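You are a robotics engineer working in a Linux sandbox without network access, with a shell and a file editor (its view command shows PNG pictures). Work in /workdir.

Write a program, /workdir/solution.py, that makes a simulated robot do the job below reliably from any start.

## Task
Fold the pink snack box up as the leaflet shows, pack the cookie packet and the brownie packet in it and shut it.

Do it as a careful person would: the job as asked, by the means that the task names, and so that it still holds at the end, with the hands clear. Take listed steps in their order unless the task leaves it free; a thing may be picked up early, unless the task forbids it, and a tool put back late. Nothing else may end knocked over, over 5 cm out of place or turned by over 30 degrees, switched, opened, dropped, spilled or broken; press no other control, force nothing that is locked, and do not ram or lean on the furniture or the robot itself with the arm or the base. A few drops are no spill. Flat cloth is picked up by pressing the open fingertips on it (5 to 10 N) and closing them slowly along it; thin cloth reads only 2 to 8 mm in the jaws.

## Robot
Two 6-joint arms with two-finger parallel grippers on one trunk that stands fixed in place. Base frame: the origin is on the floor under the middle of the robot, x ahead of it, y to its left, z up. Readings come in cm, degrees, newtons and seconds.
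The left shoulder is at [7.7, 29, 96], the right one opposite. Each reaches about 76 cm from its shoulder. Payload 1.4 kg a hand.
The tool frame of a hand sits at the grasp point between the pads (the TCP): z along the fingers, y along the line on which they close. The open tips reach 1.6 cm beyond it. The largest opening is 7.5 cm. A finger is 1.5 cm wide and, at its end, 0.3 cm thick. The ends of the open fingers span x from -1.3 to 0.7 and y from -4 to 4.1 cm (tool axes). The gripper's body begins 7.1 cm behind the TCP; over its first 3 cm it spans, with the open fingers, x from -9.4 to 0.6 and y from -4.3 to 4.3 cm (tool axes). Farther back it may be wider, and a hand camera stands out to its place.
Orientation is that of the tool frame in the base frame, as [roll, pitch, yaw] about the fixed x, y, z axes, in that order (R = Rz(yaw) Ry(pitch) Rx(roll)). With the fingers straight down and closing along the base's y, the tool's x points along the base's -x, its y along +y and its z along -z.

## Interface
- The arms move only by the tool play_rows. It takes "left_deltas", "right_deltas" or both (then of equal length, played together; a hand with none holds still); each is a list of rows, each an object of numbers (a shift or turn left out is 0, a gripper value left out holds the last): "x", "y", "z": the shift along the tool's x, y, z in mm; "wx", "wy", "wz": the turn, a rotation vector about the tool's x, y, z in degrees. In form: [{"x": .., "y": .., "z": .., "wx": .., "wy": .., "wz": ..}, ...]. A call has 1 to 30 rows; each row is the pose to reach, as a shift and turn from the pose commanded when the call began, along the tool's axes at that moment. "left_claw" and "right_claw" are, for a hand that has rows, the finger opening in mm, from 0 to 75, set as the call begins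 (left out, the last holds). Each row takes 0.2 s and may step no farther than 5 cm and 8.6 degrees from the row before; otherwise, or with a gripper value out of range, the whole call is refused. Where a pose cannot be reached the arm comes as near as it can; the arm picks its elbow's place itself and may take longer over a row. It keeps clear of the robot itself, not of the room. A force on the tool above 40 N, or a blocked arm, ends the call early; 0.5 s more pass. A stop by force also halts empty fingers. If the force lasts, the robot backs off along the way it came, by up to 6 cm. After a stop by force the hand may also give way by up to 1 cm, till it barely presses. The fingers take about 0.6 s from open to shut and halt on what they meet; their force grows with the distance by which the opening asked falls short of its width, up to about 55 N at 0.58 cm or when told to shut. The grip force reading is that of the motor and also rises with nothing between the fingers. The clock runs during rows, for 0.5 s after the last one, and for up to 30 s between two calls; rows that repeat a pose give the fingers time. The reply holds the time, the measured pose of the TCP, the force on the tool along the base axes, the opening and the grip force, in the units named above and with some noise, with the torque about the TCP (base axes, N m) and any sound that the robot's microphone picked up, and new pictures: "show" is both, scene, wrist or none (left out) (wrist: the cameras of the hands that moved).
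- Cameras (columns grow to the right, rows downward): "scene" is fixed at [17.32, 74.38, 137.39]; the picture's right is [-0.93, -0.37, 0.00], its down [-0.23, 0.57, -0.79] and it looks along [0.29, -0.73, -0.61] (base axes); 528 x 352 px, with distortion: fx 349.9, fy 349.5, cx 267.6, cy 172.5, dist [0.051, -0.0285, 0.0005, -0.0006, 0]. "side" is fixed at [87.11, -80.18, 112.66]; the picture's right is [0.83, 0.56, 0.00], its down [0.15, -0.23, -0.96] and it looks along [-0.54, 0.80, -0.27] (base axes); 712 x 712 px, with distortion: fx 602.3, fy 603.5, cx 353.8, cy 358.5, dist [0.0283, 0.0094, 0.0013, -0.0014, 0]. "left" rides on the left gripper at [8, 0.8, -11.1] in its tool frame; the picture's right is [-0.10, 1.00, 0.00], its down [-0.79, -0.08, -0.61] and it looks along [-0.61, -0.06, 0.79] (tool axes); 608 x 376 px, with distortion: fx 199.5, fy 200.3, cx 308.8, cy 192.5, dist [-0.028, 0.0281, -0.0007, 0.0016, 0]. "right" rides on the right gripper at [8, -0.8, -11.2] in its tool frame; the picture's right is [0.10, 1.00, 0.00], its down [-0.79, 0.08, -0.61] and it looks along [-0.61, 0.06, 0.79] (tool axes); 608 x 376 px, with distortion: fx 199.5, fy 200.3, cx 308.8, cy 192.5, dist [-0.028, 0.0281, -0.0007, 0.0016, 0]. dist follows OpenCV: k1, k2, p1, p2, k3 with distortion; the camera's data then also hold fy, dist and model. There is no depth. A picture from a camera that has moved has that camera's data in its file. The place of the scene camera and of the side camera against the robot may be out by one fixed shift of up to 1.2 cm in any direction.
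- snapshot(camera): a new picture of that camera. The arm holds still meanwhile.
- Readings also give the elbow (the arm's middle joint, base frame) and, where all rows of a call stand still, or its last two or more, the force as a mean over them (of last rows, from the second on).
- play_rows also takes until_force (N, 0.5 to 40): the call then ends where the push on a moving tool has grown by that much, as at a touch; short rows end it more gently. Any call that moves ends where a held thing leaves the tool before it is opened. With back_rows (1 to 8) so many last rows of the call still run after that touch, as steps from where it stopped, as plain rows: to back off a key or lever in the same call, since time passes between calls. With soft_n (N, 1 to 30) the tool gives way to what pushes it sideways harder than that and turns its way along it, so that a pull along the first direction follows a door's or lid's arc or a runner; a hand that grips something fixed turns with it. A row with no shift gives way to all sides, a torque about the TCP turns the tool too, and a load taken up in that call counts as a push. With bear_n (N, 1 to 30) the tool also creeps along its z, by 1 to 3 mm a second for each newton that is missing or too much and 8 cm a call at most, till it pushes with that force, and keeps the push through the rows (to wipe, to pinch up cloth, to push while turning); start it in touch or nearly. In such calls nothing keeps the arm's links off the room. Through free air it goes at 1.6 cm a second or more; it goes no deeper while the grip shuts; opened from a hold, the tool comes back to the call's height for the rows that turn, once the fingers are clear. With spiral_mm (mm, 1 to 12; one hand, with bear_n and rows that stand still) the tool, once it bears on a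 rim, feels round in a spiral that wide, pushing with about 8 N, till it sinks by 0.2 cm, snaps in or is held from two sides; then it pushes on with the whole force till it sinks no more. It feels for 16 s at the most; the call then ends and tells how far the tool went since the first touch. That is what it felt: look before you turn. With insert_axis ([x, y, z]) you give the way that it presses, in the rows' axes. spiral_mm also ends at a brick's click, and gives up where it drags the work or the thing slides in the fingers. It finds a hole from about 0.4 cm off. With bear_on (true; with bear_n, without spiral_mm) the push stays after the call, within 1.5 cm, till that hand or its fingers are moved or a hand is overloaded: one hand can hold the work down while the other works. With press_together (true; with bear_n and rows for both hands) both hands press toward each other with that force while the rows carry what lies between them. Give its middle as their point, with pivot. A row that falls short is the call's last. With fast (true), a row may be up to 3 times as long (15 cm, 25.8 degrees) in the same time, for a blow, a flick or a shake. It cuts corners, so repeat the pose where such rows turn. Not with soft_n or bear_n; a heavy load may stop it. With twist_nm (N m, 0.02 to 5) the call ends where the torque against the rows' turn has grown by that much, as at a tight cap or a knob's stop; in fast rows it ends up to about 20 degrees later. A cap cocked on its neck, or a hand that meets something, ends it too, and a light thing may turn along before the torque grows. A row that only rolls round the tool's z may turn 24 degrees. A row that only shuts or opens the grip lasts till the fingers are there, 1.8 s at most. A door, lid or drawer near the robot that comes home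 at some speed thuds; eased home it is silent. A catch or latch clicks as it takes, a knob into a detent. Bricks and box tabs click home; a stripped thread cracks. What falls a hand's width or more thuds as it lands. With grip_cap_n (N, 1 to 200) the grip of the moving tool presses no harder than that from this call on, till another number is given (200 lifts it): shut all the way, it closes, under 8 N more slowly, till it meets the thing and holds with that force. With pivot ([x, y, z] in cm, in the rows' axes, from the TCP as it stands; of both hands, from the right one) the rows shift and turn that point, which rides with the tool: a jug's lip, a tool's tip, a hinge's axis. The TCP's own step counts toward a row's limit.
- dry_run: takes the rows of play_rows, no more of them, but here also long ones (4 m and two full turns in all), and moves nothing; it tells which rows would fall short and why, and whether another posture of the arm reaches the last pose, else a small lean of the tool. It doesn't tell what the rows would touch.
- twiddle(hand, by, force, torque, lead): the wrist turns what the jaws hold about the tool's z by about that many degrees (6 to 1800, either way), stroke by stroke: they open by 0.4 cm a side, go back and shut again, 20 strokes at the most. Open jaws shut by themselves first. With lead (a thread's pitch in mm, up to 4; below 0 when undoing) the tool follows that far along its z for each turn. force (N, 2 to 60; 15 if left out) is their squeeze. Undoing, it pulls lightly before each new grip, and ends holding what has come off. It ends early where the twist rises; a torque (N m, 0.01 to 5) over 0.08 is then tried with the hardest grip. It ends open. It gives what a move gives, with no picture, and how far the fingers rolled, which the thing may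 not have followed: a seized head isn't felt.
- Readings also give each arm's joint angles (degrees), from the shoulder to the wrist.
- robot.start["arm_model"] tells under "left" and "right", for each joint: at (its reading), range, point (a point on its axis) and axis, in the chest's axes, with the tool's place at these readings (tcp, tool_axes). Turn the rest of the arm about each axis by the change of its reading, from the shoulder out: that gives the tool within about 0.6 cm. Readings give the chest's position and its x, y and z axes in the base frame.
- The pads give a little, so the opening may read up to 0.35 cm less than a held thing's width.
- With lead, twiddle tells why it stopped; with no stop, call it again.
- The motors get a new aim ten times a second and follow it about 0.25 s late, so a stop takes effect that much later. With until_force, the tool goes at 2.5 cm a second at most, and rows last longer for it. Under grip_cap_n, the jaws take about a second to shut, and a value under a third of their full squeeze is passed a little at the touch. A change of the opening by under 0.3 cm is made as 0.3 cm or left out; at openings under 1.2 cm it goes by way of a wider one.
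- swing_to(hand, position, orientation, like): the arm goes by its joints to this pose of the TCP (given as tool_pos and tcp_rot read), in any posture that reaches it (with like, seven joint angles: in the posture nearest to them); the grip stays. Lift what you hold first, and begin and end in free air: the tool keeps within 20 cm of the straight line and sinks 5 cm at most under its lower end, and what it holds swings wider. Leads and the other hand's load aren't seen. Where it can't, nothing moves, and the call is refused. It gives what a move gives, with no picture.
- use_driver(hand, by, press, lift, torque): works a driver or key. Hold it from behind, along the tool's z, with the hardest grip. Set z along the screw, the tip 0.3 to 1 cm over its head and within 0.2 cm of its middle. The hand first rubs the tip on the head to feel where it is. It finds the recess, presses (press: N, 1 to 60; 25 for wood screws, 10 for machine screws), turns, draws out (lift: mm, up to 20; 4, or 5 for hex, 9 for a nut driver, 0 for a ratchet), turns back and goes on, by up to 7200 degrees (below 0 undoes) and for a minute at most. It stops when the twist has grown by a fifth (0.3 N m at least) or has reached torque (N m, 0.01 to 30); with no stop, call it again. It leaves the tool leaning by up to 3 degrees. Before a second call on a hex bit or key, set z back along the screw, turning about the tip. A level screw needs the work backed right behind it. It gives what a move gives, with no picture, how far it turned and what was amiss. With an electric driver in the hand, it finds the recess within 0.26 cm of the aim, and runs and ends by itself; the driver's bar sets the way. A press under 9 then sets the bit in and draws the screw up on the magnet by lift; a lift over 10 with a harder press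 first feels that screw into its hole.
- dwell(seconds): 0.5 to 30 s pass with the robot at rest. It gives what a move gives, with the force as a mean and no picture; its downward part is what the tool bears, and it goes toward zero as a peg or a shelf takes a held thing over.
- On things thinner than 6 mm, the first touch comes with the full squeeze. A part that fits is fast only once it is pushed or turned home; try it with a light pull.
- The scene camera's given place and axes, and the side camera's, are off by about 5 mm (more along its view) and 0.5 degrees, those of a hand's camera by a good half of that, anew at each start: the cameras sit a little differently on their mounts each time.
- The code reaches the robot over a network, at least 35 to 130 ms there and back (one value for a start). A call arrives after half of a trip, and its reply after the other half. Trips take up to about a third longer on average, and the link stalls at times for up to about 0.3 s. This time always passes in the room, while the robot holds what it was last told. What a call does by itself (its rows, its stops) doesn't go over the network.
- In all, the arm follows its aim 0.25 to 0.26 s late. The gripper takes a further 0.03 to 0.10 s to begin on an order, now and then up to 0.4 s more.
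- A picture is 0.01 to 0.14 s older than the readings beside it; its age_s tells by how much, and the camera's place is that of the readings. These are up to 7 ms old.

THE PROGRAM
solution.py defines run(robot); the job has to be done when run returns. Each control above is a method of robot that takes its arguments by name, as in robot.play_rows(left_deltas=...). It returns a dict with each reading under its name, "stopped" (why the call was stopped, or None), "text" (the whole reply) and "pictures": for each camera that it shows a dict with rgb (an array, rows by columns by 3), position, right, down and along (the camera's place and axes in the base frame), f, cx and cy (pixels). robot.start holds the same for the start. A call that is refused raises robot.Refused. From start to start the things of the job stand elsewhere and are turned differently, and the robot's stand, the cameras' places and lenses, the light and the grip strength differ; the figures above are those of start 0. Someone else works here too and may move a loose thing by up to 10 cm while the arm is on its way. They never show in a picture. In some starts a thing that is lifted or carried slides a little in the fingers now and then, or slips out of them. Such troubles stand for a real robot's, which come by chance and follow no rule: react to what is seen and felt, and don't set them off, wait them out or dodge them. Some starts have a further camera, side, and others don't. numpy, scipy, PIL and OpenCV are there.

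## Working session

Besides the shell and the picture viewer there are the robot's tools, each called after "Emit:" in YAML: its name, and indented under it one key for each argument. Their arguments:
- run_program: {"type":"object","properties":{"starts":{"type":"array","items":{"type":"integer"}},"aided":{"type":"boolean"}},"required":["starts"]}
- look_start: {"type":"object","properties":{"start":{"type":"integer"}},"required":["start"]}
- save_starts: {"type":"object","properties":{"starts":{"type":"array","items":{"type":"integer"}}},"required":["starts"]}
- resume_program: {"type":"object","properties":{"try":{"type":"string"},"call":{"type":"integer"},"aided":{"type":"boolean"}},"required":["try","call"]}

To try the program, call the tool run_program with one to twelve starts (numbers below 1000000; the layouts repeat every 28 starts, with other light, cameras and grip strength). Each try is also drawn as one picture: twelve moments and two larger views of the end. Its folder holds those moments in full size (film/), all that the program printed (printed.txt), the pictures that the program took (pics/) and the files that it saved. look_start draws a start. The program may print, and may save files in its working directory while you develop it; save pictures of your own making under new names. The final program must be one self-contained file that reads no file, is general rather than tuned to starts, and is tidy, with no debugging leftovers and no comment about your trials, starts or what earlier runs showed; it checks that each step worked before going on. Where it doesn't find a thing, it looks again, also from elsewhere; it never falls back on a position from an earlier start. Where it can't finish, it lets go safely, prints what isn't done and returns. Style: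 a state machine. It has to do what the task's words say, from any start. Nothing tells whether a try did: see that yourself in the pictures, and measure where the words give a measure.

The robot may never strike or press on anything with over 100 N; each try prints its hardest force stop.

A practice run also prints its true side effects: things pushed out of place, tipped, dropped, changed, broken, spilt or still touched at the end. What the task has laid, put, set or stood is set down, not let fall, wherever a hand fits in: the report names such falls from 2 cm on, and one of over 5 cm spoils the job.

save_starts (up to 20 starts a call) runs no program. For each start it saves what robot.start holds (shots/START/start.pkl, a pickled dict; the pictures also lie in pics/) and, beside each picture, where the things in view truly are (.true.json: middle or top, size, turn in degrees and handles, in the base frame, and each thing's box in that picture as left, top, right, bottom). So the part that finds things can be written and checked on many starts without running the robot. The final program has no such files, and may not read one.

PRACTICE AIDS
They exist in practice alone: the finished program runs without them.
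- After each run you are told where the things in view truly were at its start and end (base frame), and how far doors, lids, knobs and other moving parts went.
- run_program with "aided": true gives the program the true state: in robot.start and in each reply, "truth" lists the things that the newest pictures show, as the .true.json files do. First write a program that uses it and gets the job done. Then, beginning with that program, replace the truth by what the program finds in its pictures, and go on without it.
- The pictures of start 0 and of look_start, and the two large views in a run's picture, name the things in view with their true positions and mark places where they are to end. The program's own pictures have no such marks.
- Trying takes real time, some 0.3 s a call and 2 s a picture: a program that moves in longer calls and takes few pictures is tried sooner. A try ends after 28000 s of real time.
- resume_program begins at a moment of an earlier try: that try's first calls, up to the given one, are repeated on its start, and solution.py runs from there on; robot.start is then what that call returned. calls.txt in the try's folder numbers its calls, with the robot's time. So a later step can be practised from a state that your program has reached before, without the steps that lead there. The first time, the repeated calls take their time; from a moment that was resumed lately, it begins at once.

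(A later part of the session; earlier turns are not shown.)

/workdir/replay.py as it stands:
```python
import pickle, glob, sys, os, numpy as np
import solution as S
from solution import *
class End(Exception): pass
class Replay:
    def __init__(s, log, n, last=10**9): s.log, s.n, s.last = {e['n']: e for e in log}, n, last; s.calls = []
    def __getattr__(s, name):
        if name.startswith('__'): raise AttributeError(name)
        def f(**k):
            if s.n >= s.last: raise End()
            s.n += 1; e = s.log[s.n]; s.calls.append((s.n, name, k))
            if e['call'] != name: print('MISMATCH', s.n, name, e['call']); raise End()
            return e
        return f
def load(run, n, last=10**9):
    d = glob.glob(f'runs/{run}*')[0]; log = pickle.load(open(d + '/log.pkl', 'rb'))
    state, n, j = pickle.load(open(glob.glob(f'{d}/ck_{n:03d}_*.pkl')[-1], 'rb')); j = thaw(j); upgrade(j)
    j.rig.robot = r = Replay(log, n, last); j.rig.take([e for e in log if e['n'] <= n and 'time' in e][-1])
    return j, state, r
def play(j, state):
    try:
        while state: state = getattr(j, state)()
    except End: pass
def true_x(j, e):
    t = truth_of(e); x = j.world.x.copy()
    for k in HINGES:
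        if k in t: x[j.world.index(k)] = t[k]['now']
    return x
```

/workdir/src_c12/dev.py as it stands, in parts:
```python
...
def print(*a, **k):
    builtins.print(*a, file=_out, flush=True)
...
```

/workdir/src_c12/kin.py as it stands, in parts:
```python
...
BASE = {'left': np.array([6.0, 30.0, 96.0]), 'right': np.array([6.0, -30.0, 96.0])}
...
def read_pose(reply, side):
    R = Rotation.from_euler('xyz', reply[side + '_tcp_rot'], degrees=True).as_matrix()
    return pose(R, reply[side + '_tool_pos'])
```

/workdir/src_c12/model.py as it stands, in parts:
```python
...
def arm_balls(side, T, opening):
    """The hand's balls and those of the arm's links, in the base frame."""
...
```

```bash
cd /workdir && sed -n 521,940p src/job.py
```

```text
        self.look(side)
        if raising:
            return 'prop_lid'
        self.carry([self.imagine(**{ear: a}) for a in span(upright, EAR_REST, 10)])
        self.let_go(side)
        self.world.expect(6.0, **{ear: EAR_REST - 2})
        self.world.loosen(0.5, 2)
        self.look(side)
        return 'lift_ear' if count == len(way) and self.world.angle('ear_fL') < 35 else 'place_blank'

    # ------------------------------------------------------------ front and back wall
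    @staticmethod
    def fork(state, force):
        """The push of the right hand's open fingers round the lid's wing."""
        return Push(('wingR', 'lid'), (8.4, 18.5), state, force, 7.0)

    def prop_lid(self):
        """Tip the blank up by its ear, put a finger of the right hand under the lid and set the blank down on it."""
        rig, place, front = self.rig, self.flat_place(), self.world.angle('front')
        under = self.fork(lambda a: self.tipped(place, a, front, 0), 0)
        both = self.fork(lambda a: self.imagine(place, ORIGIN, back=max(a, 2 * LOW_TIP)) if a > 0 else
                         self.tipped(place, *[max(-a, LOW_TIP)] * 2), 1.2)
        self.fork_axes = self.plan_push('right', both, (-80, -45, -LOW_TIP, 60, FORK_BEND))[0][2]
        prop = self.push_step(under, PROP_TIP, self.fork_axes)
        rig.travel('right', prop.moved(self.level() @ (6.5, 0, 0)), under.opening)
        self.carry([self.tipped(place, a, front - SAG, -2) for a in span(0, LIFT_TIP, 6)])
        rig.move({'right': prop}, speed=5)
        brief(rig, 'right', 'under')  #D
        self.carry([self.tipped(place, PROP_TIP, front)])
        self.carry([self.imagine(ear_fL=a) for a in span(self.world.angle('ear_fL'), 60, 8)])
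        self.let_go('left')
        self.world.suppose(self.tipped(place, PROP_TIP - 1, front - 1), self.tipped(place, PROP_TIP + 2, front - 1))
        self.world.expect(6.0, ear_fL=58)
        self.world.expect(1.5, front=front - 1, back=1)
        self.world.loosen(0.5, 2, 2)
        self.survey('left', ('front', 'base'), [self.tipped(place, 0, front, 0)])
        need(self.world.x[World.TIP][0] > PROP_TIP / 2, 'the lid does not rest on the finger')
        return 'raise_front' if front < 22 else 'raise_back'

    def raise_front(self):
        """With the front wall held flat, raise the rest of the blank nearly upright, so that their crease takes the bend."""
        rig, place, options = self.rig, self.flat_place(), []
        tilt = self.fork(lambda a: self.tipped(place, a, a, min(a / 8, 5)), 0.8)
        for u, top in itertools.product((-3, 0, 3), (88, 78, 68)):
            sweep = [self.world.frames(tilt.state(a)) for a in span(top, PROP_TIP, 8)]
            for R in hands((30, 50, 70, 90, 110), (75, 65, 55, 45), 30):
                step = placed(apply(sweep[0][1], (u, -8.6, CARD)), self.level() @ R, lowest(R))
                poses = [(step.pushing(-11 * UP), 0, sweep), (step.moved(3 * UP), 0, self.world.frames())]
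                options.append(((88 - top) / 20 + (R[2, 2] + 1) * 2, poses, (step, top)))
        (step, top), _ = self.choose('left', options)
        self.press('left', step, 11, 3.5)
        push = self.pusher('right', tilt, span(PROP_TIP, top, 30), self.fork_axes)
        rig.move({'right': push(PROP_TIP + 2, top)}, speed=8, rest=6)
        brief(rig, 'right', f'tipped {top}')  #D
        rig.move({'right': push(top, PROP_TIP + 4)}, speed=9)
        free = rig.arms['left'].goal.pushing(ORIGIN)
        rig.move({'left': [free, free.moved(self.level() @ (0, 0.4, 2.0))]}, speed=1.5)
        rig.move({'left': free.moved(self.level() @ (0, 1.5, 6.0)), 'right': self.push_step(tilt, LOW_TIP, self.fork_axes)}, speed=5)
        self.world.suppose(self.tipped(place, LOW_TIP, 0.47 * top), self.tipped(place, LOW_TIP + 3, 0.47 * top))
        self.world.expect(6.0, front=0.47 * top)
        self.world.loosen(0.7, 2.5, 1.5)
        self.survey('left', ('front', 'base'), [self.tipped(place, 0, 0.47 * top, 0), self.tipped(place, LOW_TIP, 0)])
        need(self.world.angle('front') > 22, 'the front wall has not risen')
        need(self.world.x[World.TIP][0] > LOW_TIP / 3, 'the lid has come off the finger')
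        return 'raise_back'

    def hold_down(self, side, points, states, force, above=2.5):
        """Press on the best of these points of the flat card, clear of the box in all these states."""
        frames, options = [self.world.frames(x) for x in states], []
        for (n, point), R in itertools.product(enumerate(points), hands((-20, 0, 20, 45, 70, 90), (80, 70, 60, 50), 30)):
            step = placed(apply(frames[0][0], (*point, CARD)), self.level() @ R, lowest(R))
            options.append(((R[2, 2] + 1) * 4 + 0.4 * n, [(step.pushing(-force * UP), 0, frames)], step))
        self.press(side, self.choose(side, options)[0], force, above)

    def raise_back(self):
        """With the base held down, raise the lid and the back wall."""
        rig, place = self.rig, self.flat_place()
        lift = self.fork(lambda a: self.imagine(tip=ORIGIN, back=a, lid=0, wingR=0), 1.5)
        self.hold_down('left', ((-4.5, -0.5), (-3, -0.5), (-5, -2)), [self.imagine(place, ORIGIN, back=a) for a in span(FORK_BEND + 3, 10, 8)], 12, 3)
        self.world.suppose(self.imagine(place))
        self.world.level()
        self.world.expect(4.0, back=1.5 * LOW_TIP)
        self.world.expect(2.0, lid=3, wingR=3)
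        self.world.loosen(0.4, 1.5)
        self.look('left')
        push = self.pusher('right', lift, (2 * LOW_TIP, 55, 90, FORK_BEND), self.fork_axes)
        rig.move({'right': push(2 * LOW_TIP, FORK_BEND)}, speed=7)
        self.wait(5)
        brief(rig, 'right', 'forked')  #D
        rig.move({'right': push(FORK_BEND, 58)}, speed=8)
        rig.move({'right': rig.arms['right'].goal.moved(self.level() @ (6.5, 0, 1.5))}, speed=8)
        self.world.expect(6.0, back=62)
        self.world.expect(2.5, lid=1, wingR=0)
        self.world.loosen(0.5, 3)
        self.unpress('left')
        self.survey('left', ('base', 'back', 'ear_bL'), [self.imagine(back=0)])
        need(self.world.angle('back') > 45, 'the back wall has not risen')
        return 'set_back'

    def set_back(self):
        """Push the lid far over the base, so that the back wall springs back to upright."""
        rig, first = self.rig, self.world.angle('back') - 7
        self.hold_down('left', FLAP_POINTS, [self.imagine(back=a) for a in span(first, BACK_BEND, 6)], 14)
        down = Push(('back', 'lid', 'wingR', 'ear_bR'), (5.5, ramp((first + 5, 118), (18.5, 10.0))),
                    lambda a: self.imagine(back=a, lid=0), ramp((70, 100, 118, 135, 150), (0.5, 1.8, 4.5, 7, 13)))
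        push = self.pusher('right', down, span(first, BACK_BEND, 38))
        start = push(first, first)[0]
        rig.travel('right', start.back(ENTRY), 0)
        rig.move({'right': start}, speed=7)
        rig.move({'right': push(first, 125)}, speed=6)
        brief(rig, 'right', 'half')  #D
        rig.move({'right': push(125, BACK_BEND)}, speed=4)
        self.wait(9)
        brief(rig, 'right', 'held')  #D
        rig.move({'right': push(BACK_BEND, 80)}, speed=8)
        self.world.expect(7.0, back=90)
        self.world.expect(3.0, lid=2)
        self.world.expect(8.0, ear_bL=-22, ear_bR=-22)
        self.world.loosen(0.5, 3)
        self.survey('right', ('front', 'back', 'ear_bR'), [self.imagine(back=first + 7)])
        need(self.world.angle('back') > 80, 'the back wall does not stay upright')
        return 'take_front'

    def hold(self, side, force=7.0):
        """Press the gripped box onto the table."""
        self.rig.move({side: self.rig.arms[side].goal.pushing(-force * UP)})

    def plan_grip(self, side, name, places, states, opening):
        """The best of the ways to take this wall from above, given states that the box is to go through; and its cost."""
        k, options = NAMES.index(name), []
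        frames = [self.world.frames(x) for x in states]
        for G, _, v, lean in self.pinches(name, (4.0 if name == 'front' else 4.8,), places, [SIDE[side] * a for a in (15, 25, 35, 45)]):
            poses = [(F[k] @ G, opening, F) for F in frames] + [(frames[0][k] @ G @ pose(None, (0, 0, -5)), opening, frames[0])]
            options.append((((abs(lean) - 35) / 25) ** 2 + 0.1 * (5 - abs(v)), poses, G))
        return self.choose(side, options)

    def take_front(self):
        """With the base held down, the right hand pushes the front wall upright with one finger and shuts on it."""
        rig, rest = self.rig, self.world.angle('front')
        upright = self.imagine(front=90)
        if not rig.arms['left'].goal.force.any():
            self.hold_down('left', FLAP_POINTS, [self.world.x, upright], 14)
        G = self.plan_grip('right', 'front', (4, 5), [upright], SCOOP_OPENING)[0]
        top = Step(self.world.frames(upright)[NAMES.index('front')] @ G, at=ORIGIN)

        def scoop(a, before=0.0, force=0.0):
            shift = (0, SCOOP_OPENING / 2 - WALL * cos(a) - CARD / 2 - before, min(WALL * sin(a) - 4.0, 0))
            return top.moved(self.level() @ shift).pushing(self.level() @ (0, force * sin(a), force * cos(a)))
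        rig.travel('right', scoop(rest, 1.2).back(6.5), SCOOP_OPENING)
        self.look('right')
        top = Step(self.frames(front=90)[NAMES.index('front')] @ G, at=ORIGIN)
        rest = self.world.angle('front')
        rig.move({'right': scoop(rest, 1.0)}, speed=5)
        rig.move({'right': [scoop(a, 0, 3.0) for a in span(rest, 65, 5)]}, speed=3)
        brief(rig, 'right', 'scooped')  #D
        self.shut_on('right', 'front')
        rig.move({'right': top})
        self.unpress('left')
        self.world.expect(3.0, front=90)
        self.world.loosen(0.4, 1.5)
        self.look('left', 'right')
        return 'fold_ears'

    # ------------------------------------------------------------ ears and side walls
    def slide(self, holder, way, *riders):
        """Slide the held box along this way; the riders keep their poses on it."""
        if self.is_at(way[-1]):
            return
        self.hold(holder, 0)
        self.carry([self.imagine(place) for place in way], speed=7, riders=riders)
        self.hold(holder)
        self.world.loosen(0.5, 2)
        self.look(holder, *riders)

    def make_room(self, side, plan, enough=1.3):
        """Give this hand's plan. Where it has trouble, the other hand first slides the box to a better place."""
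        holder, (result, trouble) = OTHER[side], plan()
        if trouble < enough or self.grips.get(holder) not in ('front', 'outerL', 'outerR'):
            return result
        goals, crowding, cost = self.places(*WALL_YAW, self.world.x, 1.2)
        cost, tried, i = cost / 3 + 4 * crowding, [(trouble - 0.3, 0, result)], 0
        while min(tried)[0] > enough and len(tried) < 9:
            cost += min(trouble, 5) * np.exp(-np.square((goals - goals[i]) / (5, 7, 11)).sum(1))
            i = cost.argmin()
            with self.supposing(self.imagine(goals[i])):
                result, trouble = plan()
                trouble = max(trouble, self.rig.trouble(holder, self.rig.arms[holder].pose(), 0.3, self.world.frames(), FAR_AWAY))
            tried.append((trouble + crowding[i] + 1e-3 * len(tried), i, result))
        print('room', *[f'{goals[i].round().astype(int)} {t:.1f}' for t, i, _ in tried])  #D
        _, i, result = min(tried)
        if i:
            self.park(side)
            self.slide(holder, self.way(goals[i], self.world.x))
        return result

    def fold_ear(self, side, ear, top, seconds):
        """Sweep an ear round far beyond square, so that it springs back to square."""
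        rig, s = self.rig, SIGN[ear[-1]]
        push = Push((ear,), (s * 12.8, 8.3 * (1 if 'b' in ear else -1)), lambda a: self.imagine(**{ear: a}), 1.2, sway=(81, 92))
        first = self.world.angle(ear) - 15
        steps = self.pusher(side, push, span(first, top, 45))
        rig.travel(side, steps(first, first)[0].back(ENTRY), 0)
        self.look(side)
        rig.move({side: steps(first, first)[0]}, speed=6)
        rig.move({side: steps(first, top)}, speed=6)
        brief(rig, side, 'swept')  #D
        self.wait(seconds)
        rig.move({side: steps(top, 70)}, speed=7, turn=40)
        self.world.expect(8.0, **{ear: 92})
        if 'b' in ear:
            self.world.expect(6.0, back=72)
        self.world.loosen(0.3, 1)
        self.survey(side, (ear,))
        brief(rig, side, 'rest')  #D

    def fold_ears(self):
        """While one hand holds the front wall, the other folds in the two ears on its side."""
        holder = next(iter(self.grips))
        side = OTHER[holder]
        for ear in ('ear_b' + side[0].upper(), 'ear_f' + side[0].upper()):
            for _ in range(2):
                if self.world.angle(ear) < EAR_DONE:
                    self.fold_ear(side, ear, 158, 4)
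            need(self.world.angle(ear) > EAR_DONE - 5, 'an ear does not stay folded in')
        return 'hand_over' if side == 'left' else 'square_back'

    def hand_over(self):
        G = self.make_room('left', lambda: self.plan_grip('left', 'front', (-3, -4, -5), [self.world.x, self.rolled(1)], PINCH_OPENING), 2)
        self.take('left', 'front', G)
        self.hold('right', 0)
        self.let_go('right')
        self.hold('left')
        return 'fold_ears'

    def square_back(self):
        """Folding the ears leaves the back wall leaning out; push it upright again."""
        rig, first = self.rig, self.world.angle('back') - 6
        lean = Push(('lid', 'wingR'), (6.0, 17.5), lambda a: self.imagine(back=a, lid=0), ramp((80, 95), (0.4, 1.0)))
        push = self.pusher('right', lean, (first, 95))
        start = push(first, first)[0]
        rig.travel('right', start.back(ENTRY), 0)
        rig.move({'right': start}, speed=8)
        rig.move({'right': push(first, 95)}, speed=6, rest=5)
        brief(rig, 'right', 'squared')  #D
        rig.move({'right': push(95, 76)}, speed=4)
        brief(rig, 'right', 'left')  #D
        self.world.expect(2.5, back=86, lid=1)
        return 'fold_side'

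    def rolled(self, s):
        """The box rolled about its other side's crease, so that the flap on this side is off the table."""
        other = {'outer' + ('L' if s > 0 else 'R'): ROLL} if self.world.angle('outer' + ('L' if s > 0 else 'R')) < 45 else {}
        return self.imagine(tip=(0, -s * ROLL, HALF_X * sin(ROLL)), **other)

    def bent(self, name, angle):
        """The estimate with this flap bent so far; an inner wall shares the bend with its wall's top."""
        if name.startswith('inner'):
            top = min(0.75 * angle, 25 + 0.4 * angle, 65)
            return self.imagine(**{'outer' + name[-1]: 90, 'top' + name[-1]: top, name: angle - top})
        return self.imagine(**{name: angle})

    def roll_axes(self, roll, lean):
        """The tool axes that straddle a flap's crease, in the frame of the panel that carries it."""
        k = NAMES.index(roll.flap)
        along, out = np.abs(AXIS[k]), -cross(AXIS[k], UP)
        return rot(AXIS[k], -lean) @ aim(sin(roll.tilt) * along - cos(roll.tilt) * out, roll.camera * along)

    def rolling(self, roll, angle, force=0.0):
        """The step and opening at which one fingertip bends a flap so far while the other is behind its wall."""
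        k, frames = NAMES.index(roll.flap), self.world.frames(self.bent(roll.flap, angle))
        inner = roll.flap.startswith('inner')
        wall, flap = frames[NAMES.index('outer' + roll.flap[-1] if inner else 'lid')], frames[k]
        point = PIVOT[k] + roll.place * np.abs(AXIS[k]) - (3.8 if inner else 3.0) * cross(AXIS[k], UP)
        tip = apply(flap, point - (CARD / 2 + 0.45 * max(cos(angle), 0)) * UP)
        opening = max(apply(inv(wall), tip)[2], 0) + np.interp(angle, (100, 140, 180), (1.0, 0.3, 0.05))
        R = self.roll_axes(roll, np.interp(angle, (0, 80), (roll.lean, 0)))
        at = np.array([0, np.sign(R[2, 1]) * opening / 2, 1.6])
        return placed(tip, wall[:3, :3] @ R, at, force * flap[:3, 2]), opening

    def roll_poses(self, roll, angles, force):
        return [(*self.rolling(roll, a, force), self.world.frames(self.bent(roll.flap, a))) for a in angles]

    def roll_over(self, rolls, angles, force, lift=0.0):
        """Roll flaps over their creases and squeeze them against the panels that carry them."""
        rig = self.rig
        for angle in angles:
            steps, openings = zip(*(self.rolling(roll, angle, force) for roll in rolls.values()))
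            rig.insist(dict(zip(rolls, steps)), claws=dict(zip(rolls, openings)), speed=4, rest=0)
            for side in rolls: brief(rig, side, f'roll {angle}')  #D
        steps = {side: self.rolling(roll, 180)[0].moved(lift * UP) for side, roll in rolls.items()}
        rig.insist(steps, claws=dict.fromkeys(rolls, 0), speed=1.5, rest=3, grip_cap_n=20)
        for side in rolls: brief(rig, side, 'shut')  #D

    def fold_side(self):
        """Push a side flap upright, roll its inner wall over the ears and squeeze it home."""
        rig, holder = self.rig, next(iter(self.grips))
        side = OTHER[holder]
        s, S = SIDE[side], side[0].upper()
        outer, inner = 'outer' + S, 'inner' + S
        flap = Push((inner,), (s * 18.4, 0), lambda a: self.imagine(**{outer: a}), 1.4)

        def raising(roll, lean, a, loaded=False):
            R = rot((0, -s, 0), 90) @ self.roll_axes(roll, np.interp(a, (20, 90), (lean, roll.lean)))
            return self.push_step(flap._replace(point=(s * 18.4, roll.place)), a, R, loaded)

        def plan():
            options = []
            for tilt, v, lean in itertools.product((22, 30, 38, 46), (0, -1), (50, 40, 32)):
                roll = Roll(inner, v, tilt, -1, 22)
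                with self.supposing(self.imagine(goal)):
                    poses = [(*p, rig.arms[holder].balls()) for p in self.roll_poses(roll, (0, 50, 110, 175), 3.5)]
                poses += [(raising(roll, lean, a).T, 0, self.frames(**{outer: a})) for a in (20, 55)]
                poses.append((raising(roll, lean, 20).moved(self.level() @ (s * 2.5, 0, 0)), 0, self.world.frames()))
                options.append((tilt / 100 - 0.1 * v + (50 - lean) / 40, poses, (roll, lean)))
            return self.choose(side, options)
        goal = self.way_to(*WALL_YAW, self.imagine(**{outer: 90}), 2.5)[-1] if side == 'right' else None
        roll, lean = self.make_room(side, plan, 2)
        print('side', roll, lean)  #D
        under = lambda: raising(roll, lean, 20)
        rig.travel(side, under().moved(self.level() @ (s * 3.5, 0, 0.6)).back(4), 0)
        self.look(side)
        flat = self.world.x.copy()
        self.hold(holder, 0)
        start = under()
        self.carry([self.rolled(s)])
        rig.move({side: [start.moved(self.level() @ (s * 3.3, 0, 0.6)), start]}, speed=5)
        brief(rig, side, 'under')  #D
        self.carry([flat])
        self.hold(holder, 8)
        rig.move({side: [raising(roll, lean, a, True) for a in span(20, 88, 7)]}, speed=6)
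        brief(rig, side, 'outer')  #D
        if side == 'right':
            self.world.expect(4.0, outerR=86)
            self.world.expect(3.0, topR=2, innerR=2)
            self.slide(holder, self.way(goal, self.world.x), side)
        rig.clicks = 0
        self.roll_over({side: roll}, WALL_KEYS, 3.3, 0.7)
        self.world.suppose(self.bent(inner, 180))
        self.grips[side] = outer
        self.home = rig.arms[side].goal.pushing(ORIGIN)
        return 'lock_side'

    def lock_side(self):
        """Squeeze the inner wall home and draw it down, so that its tabs click into their slots."""
        rig, (holder, side) = self.rig, self.grips
        home, S = self.home, side[0].upper()

        def squeeze(path, force, opening=0):
            rig.insist({side: path}, claws={side: opening}, speed=2, rest=3, grip_cap_n=force)
            brief(rig, side, f'lock {force}')  #D
        for attempt, (grip, pull) in enumerate(((6, 11), (10, 16), (4, 9))):
            if attempt:
                squeeze(home.moved(-0.9 * UP), 25)
                squeeze(home, 25, 1.8)
            if rig.clicks < 2:
                squeeze(home, 200 if rig.arms[side].opening > 1.1 else 25)
            if rig.clicks < 2:
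                squeeze([home.pushing(-3 * UP), home.moved(-0.7 * UP).pushing(-pull * UP)], grip)
            if rig.clicks >= 2:
                break
        squeeze(home.moved(-0.7 * UP), 30)
        need(rig.clicks >= 2, 'the tabs of a side wall have not clicked home')
        squeeze(home.moved(-0.5 * UP), 200, 2.6)
        self.locked.append(S)
        self.world.expect(0.2, **{n + S: angle for n, angle in LOCKED.items()})
        self.world.expect(2.0 if side == 'right' else 0.2, front=88.5, back=88.5)
        self.world.loosen(0.4, 1.5)
        squeeze(home, 200)
        self.hold(holder, 0)
        self.let_go(holder, back=7)
        self.hold(side)
        return 'fold_side' if side == 'right' else 'place_box'

    def place_box(self):
        """Slide the open box by its left wall to where it is to be packed and shut."""
        loose, ways = [name for name in SNACKS if not self.packed(name)], []
        for margin in (2.5, 5, 8, 11) if loose else (1.2,):
            way = self.way_to(*LID_YAW, margin=margin, worth=1 if self.grips else 3)
            with self.supposing(self.imagine(way[-1])):
                cost = max((self.plan_snack(name)[1] for name in loose), default=0)
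            ways.append((cost + margin / 10, way))
            if cost < 2:
                break
        self.mind_snacks(*filter(self.packed, SNACKS))
        way, inside = min(ways, key=operator.itemgetter(0))[1], {n: self.in_box(n) for n in SNACKS if n not in loose}
        if not self.is_at(way[-1]):
            self.park('right')
            if not self.grips:
                states = [self.imagine(place) for place in (self.world.x[World.PLACE], way[-1])]
                self.take('left', 'outerL', self.plan_grip('left', 'outerL', (-2, 0), states, PINCH_OPENING)[0])
            self.slide('left', way)
        if self.grips:
            self.hold('left', 0)
            self.let_go('left', back=7)
            self.world.loosen(0.4, 1.5)
            self.look('left')
        self.snacks.update({name: self.world.box() @ T for name, T in inside.items()})
        return 'take_snack' if loose else 'fold_wings'

    # ------------------------------------------------------------ packing
    def mind_snacks(self, *others):
        """Keep the arms clear of the packets, but for these."""
        self.rig.things = np.vstack([NO_BALLS] + [carried(T, SNACK_BALLS) for n, T in self.snacks.items() if n not in others])

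    def in_box(self, name):
        return inv(self.world.box()) @ self.snacks[name]

    def packed(self, name):
        """Whether this packet lies in one half of the box."""
        T = self.in_box(name)
        return 1.9 < abs(T[0, 3]) < 5.8 and abs(T[1, 3]) < 2.5 and abs(T[1, 1]) > 0.92

    def lying(self, T):
        """This pose of a packet at the height of what it lies on."""
        x, y, _ = np.abs(apply(inv(self.world.box()), T[:3, 3]))
        on_board = not self.rig.table or self.rig.table.at(self.rig.table.to_board, T[None, :3, 3])[0] < 0
        floor = CARD if x < HALF_X and y < HALF_Y else BOARD * on_board
        return pose(T[:3, :3], (*T[:2, 3], self.world.x[World.TABLE] + floor + SNACK_MIDDLE))

    def spot(self, name, view):
```

```bash
cd /workdir && sed -n 941,1327p src/job.py
```

```text
        """Seek a packet in this view near where it was last seen; tells whether it shows."""
        T, share = self.world.locate([view], name, self.snacks[name], 17, 0.34, range(-90, 90, 12))
        if share > 0.3:
            T, share = self.world.locate([view], name, self.lying(T), 8.5, 0.15, range(-9, 10, 3))
            self.snacks[name] = T
        spotted(self, name, view, T, share)  #D
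        return share > 0.3

    def find_snack(self, name):
        """Look for a packet all over the table, with the fixed camera and then from above with the hands'."""
        table = pose(None, (48, -5, self.world.x[World.TABLE] + SNACK_MIDDLE))
        for camera, point in (('scene', None), ('right', (45, -15)), ('left', (42, 15)), ('right', (55, -35)), ('right', (32, -5))):
            self.park(*(side for side in BASE if side != camera))
            if point:
                self.vantage(camera, np.array([(*point, table[2, 3])]))
            T, share = self.world.locate([self.rig.view(camera)], name, table, 42, 0.45, range(0, 180, 12))
            if share > 0.3:
                self.snacks[name] = self.lying(T)
                return
        raise Setback(f'the {name} packet is not to be seen')

    def plan_snack(self, name):
        """The hand, its pose on this packet and in the box, with which the packet is easiest to pack."""
        frames, box, plans = self.world.frames(), self.world.box(), []
        halves = [-np.sign(self.in_box(n)[0, 3]) for n in SNACKS if n != name and self.packed(n)] or (1, -1)
        self.mind_snacks(*SNACKS)
        for side in BASE:
            options = []
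            for half, end, tilt, roll in itertools.product(halves, (0, 180), (30, 37, 44), (0, -8, 8)):
                G = placed(ORIGIN, aim((0, sin(tilt), -cos(tilt)), (0, -1, 0)), PAD).T
                grip = pose(rot(UP, end) @ rot((0, 1, 0), roll)) @ G
                slot = pose(rot((0, 1, 0), -9 * half), (3.25 * half, 0.3, CARD + SNACK_MIDDLE + 0.45))
                poses = [(pose(None, rise * UP) @ T, opening, frames) for rise in (0, 7)
                         for T, opening in ((self.snacks[name] @ grip, 7.0), (box @ slot @ G, 5.4))]
                options.append((abs(roll) / 10 + tilt / 100 + 0.4 * (side == 'left'), poses, (side, grip, G, slot)))
            plans.append(self.choose(side, options, arm_balls(OTHER[side], PARK[OTHER[side]], 7.5)))
        self.mind_snacks(name)
        return min(plans, key=operator.itemgetter(1))

    def take_snack(self):
        """Take the next packet gently across its width, looking for it on the way down."""
        if all(map(self.packed, SNACKS)):
            return 'place_box'
        rig, name = self.rig, next(n for n in SNACKS if not self.packed(n))
        side, grip, G, slot = self.plan_snack(name)[0]
        arm, above = rig.arms[side], lambda height: Step(self.snacks[name] @ grip, at=PAD).moved(height * UP)
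        self.park(OTHER[side])
        for height, allowed in ((7.0, 3.0), (3.0, 1.2)):
            rig.travel(side, above(height), 7.5)
            before = self.snacks[name]
            if not self.spot(name, rig.view(side)):
                self.find_snack(name)
                return 'take_snack'
            if np.abs(apply(before, SNACK_BALLS[:, :3]) - apply(self.snacks[name], SNACK_BALLS[:, :3])).max() > allowed:
                return 'take_snack'
        rig.move({side: above(2.6)}, speed=4)
        rig.settle(side, 0.15)
        rig.move({side: above(0)}, speed=4)
        brief(rig, side, 'down')  #D
        rig.move({}, claws={side: 0}, rest=5, grip_cap_n=SNACK_GRIP)
        brief(rig, side, 'grip')  #D
        if arm.opening < 4 or arm.opening > 6:
            rig.insist({}, claws={side: 7.5}, grip_cap_n=200)
        rig.insist({side: above(7)}, speed=6)
        arm.load = carried(inv(G), SNACK_BALLS)
        self.cargo = side, name, G, slot
        return 'put_snack'

    def put_snack(self):
        """Carry the packet into its half of the box and set it down."""
        rig, (side, name, G, slot) = self.rig, self.cargo
        arm, above = rig.arms[side], lambda height: Step(self.world.box() @ slot @ G, at=PAD).moved(height * UP)
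        if 4 < arm.opening < 6:
            rig.travel(side, above(6.5))
        if 4 < arm.opening < 6:
            self.world.loosen(0.2, 0.7)
            self.look(side)
            held = arm.pose() @ inv(G)
            seen, share = self.world.locate(self.views, name, held, 9, 0.15, (0,))
            spotted(self, name, self.views[0], seen, share)  #D
            slid = (inv(held) @ seen)[1, 3] * (share > 0.35)
            print('slid', slid)  #D
            G = pose(None, (0, -slid, 0)) @ G
            rig.move({side: above(6)}, speed=4)
            rig.settle(side, 0.15)
            rig.insist({side: above(0)}, speed=4, rest=2)
            brief(rig, side, 'set')  #D
            rig.insist({}, claws={side: arm.opening + 0.8}, rest=3, grip_cap_n=200)
            rig.insist({side: above(7)}, speed=5)
            self.snacks[name] = self.lying(self.world.box() @ pose(None, slot[:3, 3]))
        arm.load = NO_BALLS
        self.world.loosen(0.4, 1.5)
        self.survey(side, ('base',))
        if not self.spot(name, self.views[0]):
            self.find_snack(name)
        for other in SNACKS:
            if other != name and self.packed(other):
                self.spot(other, self.views[0])
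        self.mind_snacks(*filter(self.packed, SNACKS))
        return 'take_snack'

    # ------------------------------------------------------------ the lid's flaps
    def through(self, **angles):
        """States that lead from the present one to these angles."""
        end = self.imagine(**angles)
        return [self.world.x + s * (end - self.world.x) for s in span(0, 1, 8 / max(np.abs(end - self.world.x).max(), 8))[1:]]

    def hand_at(self, side, x):
        """The balls of a gripping arm in this state of the box."""
        return arm_balls(side, self.world.frames(x)[NAMES.index(self.grips[side])] @ self.grip_pose(side), 0.3)

    def pinch_poses(self, name, G, states, others):
        k, frames = NAMES.index(name), [self.world.frames(x) for x in states]
        poses = [(F[k] @ G, 0.3, F, other) for F, other in zip(frames, others)]
        return poses[::-1] + [(frames[0][k] @ G @ pose(None, (0, 0, -d)), PINCH_OPENING, frames[0], others[0]) for d in (0, 4)]

    def fold_wings(self):
        """Both hands take the lid's wings by their faces and turn them far beyond square, one after the other."""
        self.world.expect(2.5, **{n: self.world.angle(n) for n in ('lid', 'tuck', 'wingL', 'wingR')})
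        self.park('right')
        tops = {}
        for side in BASE:
            name, options = 'wing' + side[0].upper(), []
            for top in WING_BENDS:
                states = [self.imagine(**{'wingL': WING_ASIDE, name: a}) for a in (self.world.angle(name), 50, 95, top)]
                others = [self.hand_at(OTHER[side], x) if OTHER[side] in self.grips else FAR_AWAY for x in states]
                for G, _, v, lean in self.pinches(name, (3.7,), (19.0, 20.2), range(30, 67, 6)):
                    options.append((lean / 200 + v / 20 - top / 12, self.pinch_poses(name, G, states, others), (G, top)))
            G, tops[name] = self.choose(side, options)[0]
            self.take(side, name, G)
        print(tops)  #D
        rests = {name: SPRING_BACK * top for name, top in tops.items()}
        for name, other in itertools.permutations(tops):
            self.carry(self.through(**{name: tops[name], other: WING_ASIDE}), speed=8, turn=35)
        self.carry(self.through(**rests), speed=8, turn=35)
        self.let_go('left', 'right')
        self.world.expect(4.0, **{name: rest - 4 for name, rest in rests.items()})
        self.world.loosen(0.5, 2)
        return 'crease_wings'

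    def crease_wings(self):
        """Both hands roll the wings on and squeeze them against the lid, so that they spring back to square."""
        rig, rolls = self.rig, {}
        for side in BASE:
            name, options = 'wing' + side[0].upper(), []
            for v, tilt, camera in itertools.product((17.5, 19.0), range(-20, -66, -9), (-1, 1)):
                roll = Roll(name, v, tilt, camera, 0)
                poses = self.roll_poses(roll, (self.world.angle(name) - 15, 100, 175), 2)
                poses.insert(0, (poses[0][0].back(3), *poses[0][1:]))
                if side == 'left':
                    poses.append((*poses[-1][:2], self.frames(wingL=175, tuck=TUCK_BEND)))
                options.append((-tilt / 100, poses, roll))
            rolls[side] = self.choose(side, options)[0]
        print(rolls)  #D
        before = lambda roll: self.rolling(roll, self.world.angle(roll.flap) - 12)
        for side, roll in rolls.items():
            step, opening = before(roll)
            rig.travel(side, step.back(3), opening)
        self.look('left', 'right')
        rig.move({side: before(roll)[0] for side, roll in rolls.items()}, speed=4)
        for side in rolls:
            rig.settle(side, 0.2)
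        self.roll_over(rolls, WING_KEYS, 1.5)
        self.world.expect(2.0, wingL=175, wingR=175)
        self.grips = dict.fromkeys(BASE, 'lid')
        self.wait(2)
        need(all(arm.opening > 0.3 for arm in rig.arms.values()), 'a wing has not been squeezed')
        self.unroll('right', rolls['right'])
        self.roll = tuple(rolls['left'])
        return 'fold_tuck'

    def unroll(self, side, roll):
        """Let a squeezed wing spring back, and take the hand away."""
        for angle in (130, 80):
            step, opening = self.rolling(roll, angle)
            self.rig.insist({side: step}, claws={side: opening}, speed=4, rest=0, grip_cap_n=200)
        self.let_go(side, opening=opening + 0.5, back=3.5)
        brief(self.rig, side, 'unrolled')  #D
        self.world.expect(5.0, **{roll.flap: 95})
        self.world.loosen(0.4, 1.5)

    def fold_tuck(self):
        """The left hand holds the lid while the right hand turns the tuck flap over."""
        rig, options, k = self.rig, [], NAMES.index('lid')
        for first, last in itertools.product((25, 15, 5), (0, -8, -15)):
            states = [self.imagine(lid=first + s * (last - first), tuck=s * TUCK_BEND) for s in (0, 0.35, 0.7, 1)]
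            others = [self.hand_at('left', x) for x in states]
            cost = max(rig.trouble('left', F[k] @ self.grip_pose('left'), 0.3, F, FAR_AWAY) for F in map(self.world.frames, states))
            for G, _, _, _ in self.pinches('tuck', (3.8,), (-3, 0, 3), range(0, 61, 12)):
                options.append((cost + first / 100 - last / 30, self.pinch_poses('tuck', G, states, others), (G, first, last)))
        G, first, last = self.choose('right', options)[0]
        print('tuck', G[:3, 2:].T, first, last)  #D
        self.carry(self.through(lid=first))
        self.world.expect(3.0, lid=first - 2)
        self.world.loosen(0.4, 1.5)
        self.take('right', 'tuck', G)
        self.carry(self.through(lid=last, tuck=TUCK_BEND), speed=8, turn=35)
        self.wait(1)
        self.carry(self.through(lid=8, tuck=SPRING_BACK * TUCK_BEND), speed=8, turn=35)
        self.let_go('right')
        self.unroll('left', Roll(*self.roll))
        self.world.expect(4.0, lid=5, tuck=SPRING_BACK * TUCK_BEND)
        self.survey('left', ('front', 'outerL', 'wingL'))
        return 'lower_lid'

    # ------------------------------------------------------------ closing
    def hold_ridge(self, states, force):
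        """Hold the box down by the top of its left wall, with the fingers leaning away from the lid."""
        frames, options = [self.world.frames(x) for x in states], []
        for v, lean, tilt, camera in itertools.product((-2, 0), (32, 40, 48), (-15, 0, 15, 30), (-1, 1)):
            R = rot((1, 0, 0), tilt) @ aim((sin(lean), 0, -cos(lean)), (0, camera, 0))
            step = self.step((-8.7, v, WALL + CARD), R, lowest(R))
            options.append((lean / 30 + abs(tilt) / 40, [(step.moved(0.2 * UP).pushing(-force * UP), 0, frames)], step))
        step = self.choose('left', options)[0]
        held = inv(self.world.box()) @ step.T
        self.rig.travel('left', step.moved(2.5 * UP), 0)
        self.look('left')
        self.press('left', Step(self.world.box() @ held, at=step.at), force, 1.2)

    def closing(self, lid, tuck):
        """The box with its lid so far shut; the side walls push the wings in on the way."""
        return self.imagine(lid=lid, tuck=tuck)

    def lower_lid(self):
        """Push the lid down so far that it stays half shut, with its wings inside."""
        rig, first, tuck = self.rig, self.world.angle('lid') - 7, self.world.angle('tuck')
        self.hold_ridge([self.closing(a, tuck) for a in span(first + 7, 85, 10)], 14)
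        push = self.pusher('right', Push(('lid',), (4.0, 20.5), lambda a: self.closing(a, tuck), 1.5), span(first, LID_BEND, 45))
        start = push(first, first)[0]
        rig.travel('right', start.back(ENTRY), 0)
        rig.move({'right': start}, speed=7)
        rig.move({'right': push(first, LID_BEND)}, speed=6, rest=5)
        brief(rig, 'right', 'down')  #D
        rig.move({'right': push(LID_BEND, 38)}, speed=7)
        brief(rig, 'right', 'off')  #D
        return self.check_lid(50, tuck)

    def check_lid(self, lid, tuck):
        """See from the side how far the lid is shut, and go on from there."""
        rest = max(self.world.angle('tuck') if lid < 80 else 0, 65)
        others = [self.closing(a, b) for a, b in ((90, 90), (72, 90), (72, rest), (50, rest), (25, rest), (5, rest))]
        self.world.suppose(self.closing(lid, tuck))
        self.world.expect(5.0, lid=lid, tuck=tuck)
        self.world.expect(3.0, wingL=self.world.angle('wingL'), wingR=self.world.angle('wingR'))
        self.world.loosen(0.3, 1.5)
        self.survey('right', ('tuck', 'wingR', 'front'), others, 0.55)
        lid, tuck = self.world.angle('lid'), self.world.angle('tuck')
        print('lid seen', round(lid), round(tuck))  #D
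        return 'finish' if lid > 86 else 'tuck_in'

    def straddle(self, R, place, lid, tuck, opening, force=0.0):
        """The step with the near fingertip on the tuck flap and the far one over the lid, which it follows."""
        frames, R = self.world.frames(self.closing(lid, tuck)), self.level() @ R
        flap, top = frames[NAMES.index('tuck')], frames[NAMES.index('lid')]
        near = -np.sign(R[:, 1] @ self.level()[:, 1])
        at = (0.7 * np.clip(R[:, 0] @ flap[:3, 2] / 0.15, -1, 1), near * opening / 2, 1.6)
        return placed(apply(flap, (place, 23.45 + TUCK_TOUCH, 0)), R, np.array(at), force * flap[:3, 2] + np.interp(lid, (48, 58), (0, 2.8)) * top[:3, 2] * (force > 0))

    def tuck_in(self):
        """Lead the tuck flap in behind the front wall with one finger and press the lid home with the other."""
        rig, lid, tuck = self.rig, self.world.angle('lid'), self.world.angle('tuck')
        start = min(lid, 54)
        way = [(lid, tuck - 25, 0), (lid, tuck, 0)] + [(a, b, 0.07 * (b - tuck + 7)) for a, b in (
            ((lid + start) / 2 + 1, 85), (start + 3, 104), (58, TUCK_LEAD), (68, TUCK_LEAD), (76, TUCK_LEAD - 5))]

        def pressing(R, place, angle, force):
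            frames, R = self.world.frames(self.closing(angle, 90)), self.level() @ R
            top, far = frames[NAMES.index('lid')], np.sign(R[:, 1] @ self.level()[:, 1])
            at = (0.7 * np.clip(R[:, 0] @ top[:3, 2] / 0.15, -1, 1), far * PRESS_OPENING / 2, 1.6)
            return placed(apply(top, (place, 23.45 - TUCK_TOUCH, 0)), R, np.array(at), force * top[:3, 2])
        options = []
        for dip, lean, camera, place in itertools.product((58, 66, 50), (0, 12, 24), (-1, 1), (0.5, 3)):
            R = rot((1, 0, 0), 90 - dip) @ aim((-sin(lean), 0, -cos(lean)), (camera, 0, 0))
            poses = [(self.straddle(R, place, a, b, LEAD_OPENING, f), LEAD_OPENING, self.world.frames(self.closing(a, b))) for a, b, f in way[::2]]
            poses.append((pressing(R, place, 90, 5), PRESS_OPENING, self.world.frames(self.closing(90, 90))))
            options.append((abs(dip - 58) / 25 + lean / 40 + place / 20, poses, (R, place)))
        R, place = self.choose('right', options)[0]
        print('lead', R[:, 2], R[:, 0], place)  #D
        lead = lambda a, b, force: self.straddle(R, place, a, b, LEAD_OPENING, force)
        rig.travel('right', lead(*way[0]).back(2), LEAD_OPENING)
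        self.look('right')
        rig.move({'right': lead(*way[0])}, speed=4)
        rig.settle('right', 0.15)
        for key in way[1:]:
            rig.move({'right': lead(*key)}, speed=3)
            brief(rig, 'right', f'lead {key[0]:.0f} {key[1]:.0f}')  #D
        for angle, force in ((78, 2.5), (85, 3.5), (92, 6)):
            rig.insist({'right': pressing(R, place, angle, force)}, claws={'right': PRESS_OPENING}, speed=3)
            brief(rig, 'right', f'lid {angle}')  #D
        self.wait(5)
        rig.move({'right': [pressing(R, place, a, 0) for a in (88, 70)]}, speed=4)
        self.wait(1)
        brief(rig, 'right', 'off')  #D
        return self.check_lid(89, 90)

    def finish(self):
        self.unpress('left')
        self.park('left', 'right')
        self.wait(10)  #D
        return None

    # ------------------------------------------------------------ after a setback
    def withdraw(self):
        """Let go of the box and take both hands away from it."""
        rig = self.rig
        for side, arm in rig.arms.items():
            if not arm.in_step:
                rig.swing(side, arm.goal.T)
        rig.insist({side: arm.goal.pushing(ORIGIN) for side, arm in rig.arms.items()})
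        for side, arm in rig.arms.items():
            if side in self.grips or rig.room(arm.balls(), self.world.frames(), FAR_AWAY).min() < 1.5:
                self.let_go(side, opening=max(arm.opening, 2.5) if side in self.grips else arm.opening, back=5)
            arm.load = NO_BALLS
        self.world.level()
        self.park(*BASE)

    def take_stock(self):
        """Let go, look at the box afresh and go on with the first thing that is still to be done."""
        world = self.world
        self.withdraw()
        if not self.rig.table:
            return 'begin'
        fixed = [n + S for n in LOCKED for S in self.locked] + ['front', 'back'] * bool(self.locked)
        last = ['lid', 'tuck', 'wingL', 'wingR'] if len(self.locked) == 2 else ['outerL', 'outerR']
        loose = [n for n in HINGES if n not in fixed and (n in last + ['front', 'back'] or abs(world.angle(n)) > 8)]
        world.expect(10.0, **{n: min(world.angle(n), 95) for n in loose})
        world.loosen(2.0, 6)
        self.look('scene', least=0)
        world.expect(6.0, **{n: world.angle(n) for n in loose})
        for side in ('right', 'left'):
            world.loosen(0.5, 2)
            self.survey(side, ('base', 'front', 'back'), least=0.55)
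            self.park(side)
        return self.next_step()

    def next_step(self):
        angle = self.world.angle
        print('stock', {n: round(angle(n)) for n in HINGES if abs(angle(n)) > 5})  #D
        if len(self.locked) == 2:
            if min(angle('wingL'), angle('wingR')) < 50:
                return 'place_box'
            return 'crease_wings' if min(angle('wingL'), angle('wingR'), angle('tuck') + 35) < 80 and angle('lid') < 30 else 'lower_lid'
        if self.locked:
            self.take('right', 'outerR', self.plan_grip('right', 'outerR', (-2, 0), [self.world.x, self.rolled(-1)], PINCH_OPENING)[0])
            self.hold('right')
            return 'fold_side'
        if angle('back') < 45:
            return 'place_blank' if max(angle('ear_fL'), angle('ear_fR')) > 35 else 'lift_ear'
        return 'set_back' if angle('back') < 82 and max(angle('ear_bL'), angle('ear_bR')) < 45 else 'take_front'


FLAT_YAW, WALL_YAW, LID_YAW = (-108, 0), (-99, 0.4), (-90, 0.55)
LID_BEND = 80.0
TUCK_LEAD = 115.0
TUCK_TOUCH = 2.5
LEAD_OPENING = 3.4
PRESS_OPENING = 5.5
EAR_OPENING = 5.0
EAR_REST = 62.0
EAR_DONE = 80.0
FLAP_POINTS = ((-12, 1.5), (-15.5, 1.5), (-17.5, 1.5))
PINCH_OPENING = 2.6
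SCOOP_OPENING = 4.5
SAG = 4.0
ENTRY = 5.0
LIFT_TIP = 17.0
LOW_TIP = 8.0
BACK_BEND = 172.0
FORK_BEND = 118.0
PROP_TIP = 11.0
ROLL = 10.0
WING_BENDS = (136, 130, 124, 118)
WING_ASIDE = 45.0
TUCK_BEND = 108.0
SPRING_BACK = 0.59
SNACK_GRIP = 4.0
PAD = np.array([0.0, 0.0, 1.1])
LOCKED = {'outer': 90, 'top': 84, 'inner': 96, 'ear_f': 90, 'ear_b': 90}
SIGN = {'R': 1, 'L': -1}
SIDE = {'right': 1, 'left': -1}
CAMERAS = ('scene', 'left', 'right')
FAR_AWAY = np.array([[0.0, 0.0, 0.0, 1.0]])
PARK = {'left': pose(aim(heading(0, 80), heading(0, 170)), (31, 42, 97)),
        'right': pose(aim(heading(15, 80), heading(15, 170)), (31, -26, 97))}
PUSH_AXES = hands(range(0, 360, 22), (12, 25, 40, 55), 30) + hands(range(0, 360, 45), (70,), 30)
WALL_KEYS = (25, 50, 75, 100, 122, 140)
WING_KEYS = (100, 122, 140)
```

```bash
cd /workdir && cat relook.py t26.py ed.py mk.sh && ls runs | tail -20 | tr '\n' ' ' && sed -n 1,30p src/kin.py
```

```text
# relook.py RUN N [name=angle ...]: redo a look from a log, starting at the estimate just before it
import pickle, sys, time, glob, numpy as np, solution as S
from PIL import Image
def load(run): return {e['n']:e for e in pickle.load(open(glob.glob(f'runs/{run}_*/log.pkl')[0] if '/' not in run else run,'rb'))}
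def setup(log,n):
    e=log[n]; name=list(e['pictures'])[0]; st=next(iter(log.values()))
    ck=sorted(glob.glob(f"runs/{sys.argv[1]}_*/ck_*.pkl"))[0]; W=S.thaw(pickle.load(open(ck,'rb'))[2]).world
    W.x=e['x'].copy(); W.P=e['P'].astype(float); v=S.View(name,e['pictures'][name]); v.balls=e['balls']
    if name in S.BASE: v.joints=S.solve_arm(name,v.given@S.inv(W.lens[name]))[0]
    return W,v
if __name__=='__main__':
    log=load(sys.argv[1]); fs=[]
    for n in sys.argv[2].split(','):
        W,v=setup(log,int(n)); others=[]
        for a in sys.argv[3:]:
            x=W.x.copy()
            for kv in a.split(','): k,val=kv.split('='); x[W.index(k)]=float(val)
            others.append(x)
        t=time.time(); f=W.recognise([v],others); W.accept(f,[v]); tr=S.truth_of(log[int(n)])
        print(n,round(f['share'],2),round(f['score']),round(f['seen'].sum()),W.x[W.PLACE],tr['box']['centre'],tr['box']['yaw'],{k:round(W.angle(k)) for k in S.HINGES if W.doubt(k)>0.4},round(time.time()-t,1))
        Image.fromarray(S.overlay(W,v,1)).save(f'v/r{n}.jpg')
from replay import *
for f in sorted(glob.glob('runs/03[35]*/log.pkl')):
    L=pickle.load(open(f,'rb')); low=[]
    for e in L:
        if 'time' not in e or 'cmd' not in e: continue
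        ref='meet the other arm' in e['text']
        B=[arm_balls(h,read_pose(e,h) if ref else e['cmd'][h],e[h+'_gripper_width']) for h in BASE]
        g=cdist(B[0][:,:3],B[1][:,:3])-B[0][:,3:]-B[1][:,3]; i,k=np.unravel_index(g.argmin(),g.shape)
        cam=min(g[71].min(),g[:,71].min())
        if ref:
            B2=[arm_balls(h,e['cmd'][h],e[h+'_gripper_width']) for h in BASE]; g2=cdist(B2[0][:,:3],B2[1][:,:3])-B2[0][:,3:]-B2[1][:,3]
            print(f[5:-8],e['n'],'REF read',g.min().round(1),i,k,'cam',cam.round(1),'camcam',g[71,71].round(1),'| cmd',g2.min().round(1),np.unravel_index(g2.argmin(),g.shape)[0],np.unravel_index(g2.argmin(),g.shape)[1], re.findall(r'(\w+) hand out.*?row (\d+).*?short by ([\d.]+) cm and ([\d.]+)',e['text'])[0])
        else: low.append((round(float(g.min()),1),e['n'],int(i),int(k)))
    print('  ok',f[5:-8],sorted(low)[:4])
def sub(path, *pairs):
    s=open(path).read()
    for a,b in zip(pairs[::2],pairs[1::2]):
        assert s.count(a)==1, (path, a, s.count(a))
        s=s.replace(a,b)
    open(path,'w').write(s)
def cut(path, a, b, new):
    s=open(path).read(); assert s.count(a)==1,(a,s.count(a)); i=s.index(a); j=s.index(b,i) if b else len(s); open(path,'w').write(s[:i]+new+s[j:])
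J,A,V,M,D='src/job.py','src/arm.py','src/see.py','src/model.py','src/dev.py'
#!/bin/bash
# mk.sh [STOP_AT [RESUME_AS]] ; extra experiment file in $X
cat src/kin.py src/model.py src/see.py src/arm.py src/job.py src/devv.py src/dev.py $X > solution.py
[ -n "$1" ] && echo "STOP_AT = '$1'" >> solution.py
[ -n "$2" ] && echo "RESUME_AS = '$2'" >> solution.py
python3 -m py_compile solution.py
034_start2 034_start22 034_start27 034_start6 034_start8 034_start9 035_start28 035_start29 035_start30 035_start31 035_start34 035_start36 035_start38 035_start41 035_start43 035_start44 035_start49 035_start53 036_start31 037_start31 import collections
import contextlib
import functools
import itertools
import math
import operator
import time

import cv2
import numpy as np
from scipy.spatial.distance import cdist
from scipy.spatial.transform import Rotation

UP = np.array([0.0, 0.0, 1.0])


def unit(v):
    v = np.asarray(v, float)
    return v / np.linalg.norm(v)


def cos(deg):
    return math.cos(math.radians(deg))


def sin(deg):
    return math.sin(math.radians(deg))


def cross(a, b):
```

```bash
cd /workdir && cat > t28.py <<'E'
from replay import *
# min gap wrist balls (64-66) to other's body/wrist (48-66) for refused and accepted calls
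for f in sorted(glob.glob('runs/035*/log.pkl')):
    L=pickle.load(open(f,'rb')); low=[]; refs=[]
    for e in L:
        if 'time' not in e or 'cmd' not in e: continue
        ref='meet the other arm' in e['text']
        B=[arm_balls(h,read_pose(e,h) if ref else e['cmd'][h],e[h+'_gripper_width']) for h in BASE]
        g=cdist(B[0][:,:3],B[1][:,:3])-B[0][:,3:]-B[1][:,3]
        m=np.full(g.shape,99.0); m[64:67,48:67]=g[64:67,48:67]; m[48:67,64:67]=g[48:67,64:67]
        i,k=np.unravel_index(m.argmin(),m.shape); i2,k2=np.unravel_index(g.argmin(),g.shape)
        (refs if ref else low).append((round(float(m.min()),1),e['n'],int(i),int(k),round(float(g.min()),1),int(i2),int(k2), round(float(min(g[71].min(),g[:,71].min())),1)))
        if ref: print('   ',e['n'],[l for l in e['text'].split('\n') if 'other arm' in l][0][:200])
    print(f[9:-8],'REF',refs,'ok',[l[:4] for l in sorted(low)[:3]])
E
python3 t28.py
```

```text
    293 left hand out of reach, approached as far as the arm can: row 19 (row 19: the arm would meet the other arm; short by 0.3 cm and 3.0 degrees)
    294 right hand out of reach, approached as far as the arm can: row 13 (row 13: the arm would meet the other arm; short by 0.4 cm and 7.0 degrees)
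    409 right hand out of reach, approached as far as the arm can: row 15 (row 15: the arm would meet the other arm; short by 2.2 cm and 6.0 degrees)
    411 right hand out of reach, approached as far as the arm can: row 1 (row 1: the arm would meet the other arm; short by 2.5 cm and 6.0 degrees)
start28 REF [(6.0, 293, 65, 63, 6.0, 65, 63, 9.4), (7.2, 294, 60, 66, 7.2, 60, 66, 10.1), (14.8, 409, 48, 64, 6.2, 81, 60, 13.8), (14.8, 411, 48, 64, 6.3, 81, 60, 13.8)] ok [(5.6, 134, 64, 62), (5.6, 135, 64, 62), (6.8, 131, 61, 64)]
start29 REF [] ok [(5.1, 138, 64, 61), (5.1, 139, 64, 61), (5.4, 135, 61, 64)]
start30 REF [] ok [(4.1, 194, 64, 60), (4.1, 195, 64, 60), (4.7, 131, 62, 64)]
start31 REF [] ok [(4.8, 132, 62, 64), (4.8, 133, 62, 64), (4.9, 129, 62, 64)]
start34 REF [] ok [(8.5, 194, 52, 66), (8.8, 195, 52, 65), (9.2, 208, 56, 64)]
    323 left hand out of reach, approached as far as the arm can: row 20 (row 20: the arm would meet the other arm; short by 0.6 cm and 9.0 degrees)
start36 REF [(3.7, 323, 66, 63, 3.7, 66, 63, 7.4)] ok [(6.0, 164, 62, 64), (6.0, 165, 62, 64), (6.1, 223, 63, 64)]
start38 REF [] ok [(5.4, 140, 64, 62), (5.4, 141, 64, 62), (5.4, 248, 63, 64)]
    311 left hand out of reach, approached as far as the arm can: row 20 (row 20: the arm would meet the other arm; short by 0.4 cm and 6.0 degrees)
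    312 right hand out of reach, approached as far as the arm can: row 12 (row 12: the arm would meet the other arm; short by 0.3 cm and 5.0 degrees)
start41 REF [(4.3, 311, 65, 63, 4.3, 65, 63, 6.4), (7.1, 312, 60, 65, 7.1, 60, 65, 11.2)] ok [(6.8, 177, 63, 64), (6.8, 178, 63, 64), (7.4, 165, 61, 64)]
start43 REF [] ok [(5.8, 128, 61, 64), (5.8, 129, 61, 64), (5.9, 131, 61, 64)]
start44 REF [] ok [(5.8, 249, 62, 64), (5.8, 250, 62, 64), (5.8, 252, 62, 64)]
start49 REF [] ok [(7.3, 233, 64, 61), (7.3, 234, 64, 61), (7.3, 236, 64, 61)]
    280 left hand out of reach, approached as far as the arm can: row 19 (row 19: the arm would meet the other arm; short by 0.2 cm and 5.0 degrees)
start53 REF [(6.2, 280, 66, 63, 6.2, 66, 63, 10.4)] ok [(3.7, 113, 65, 60), (3.7, 114, 65, 60), (6.2, 150, 63, 64)]
```

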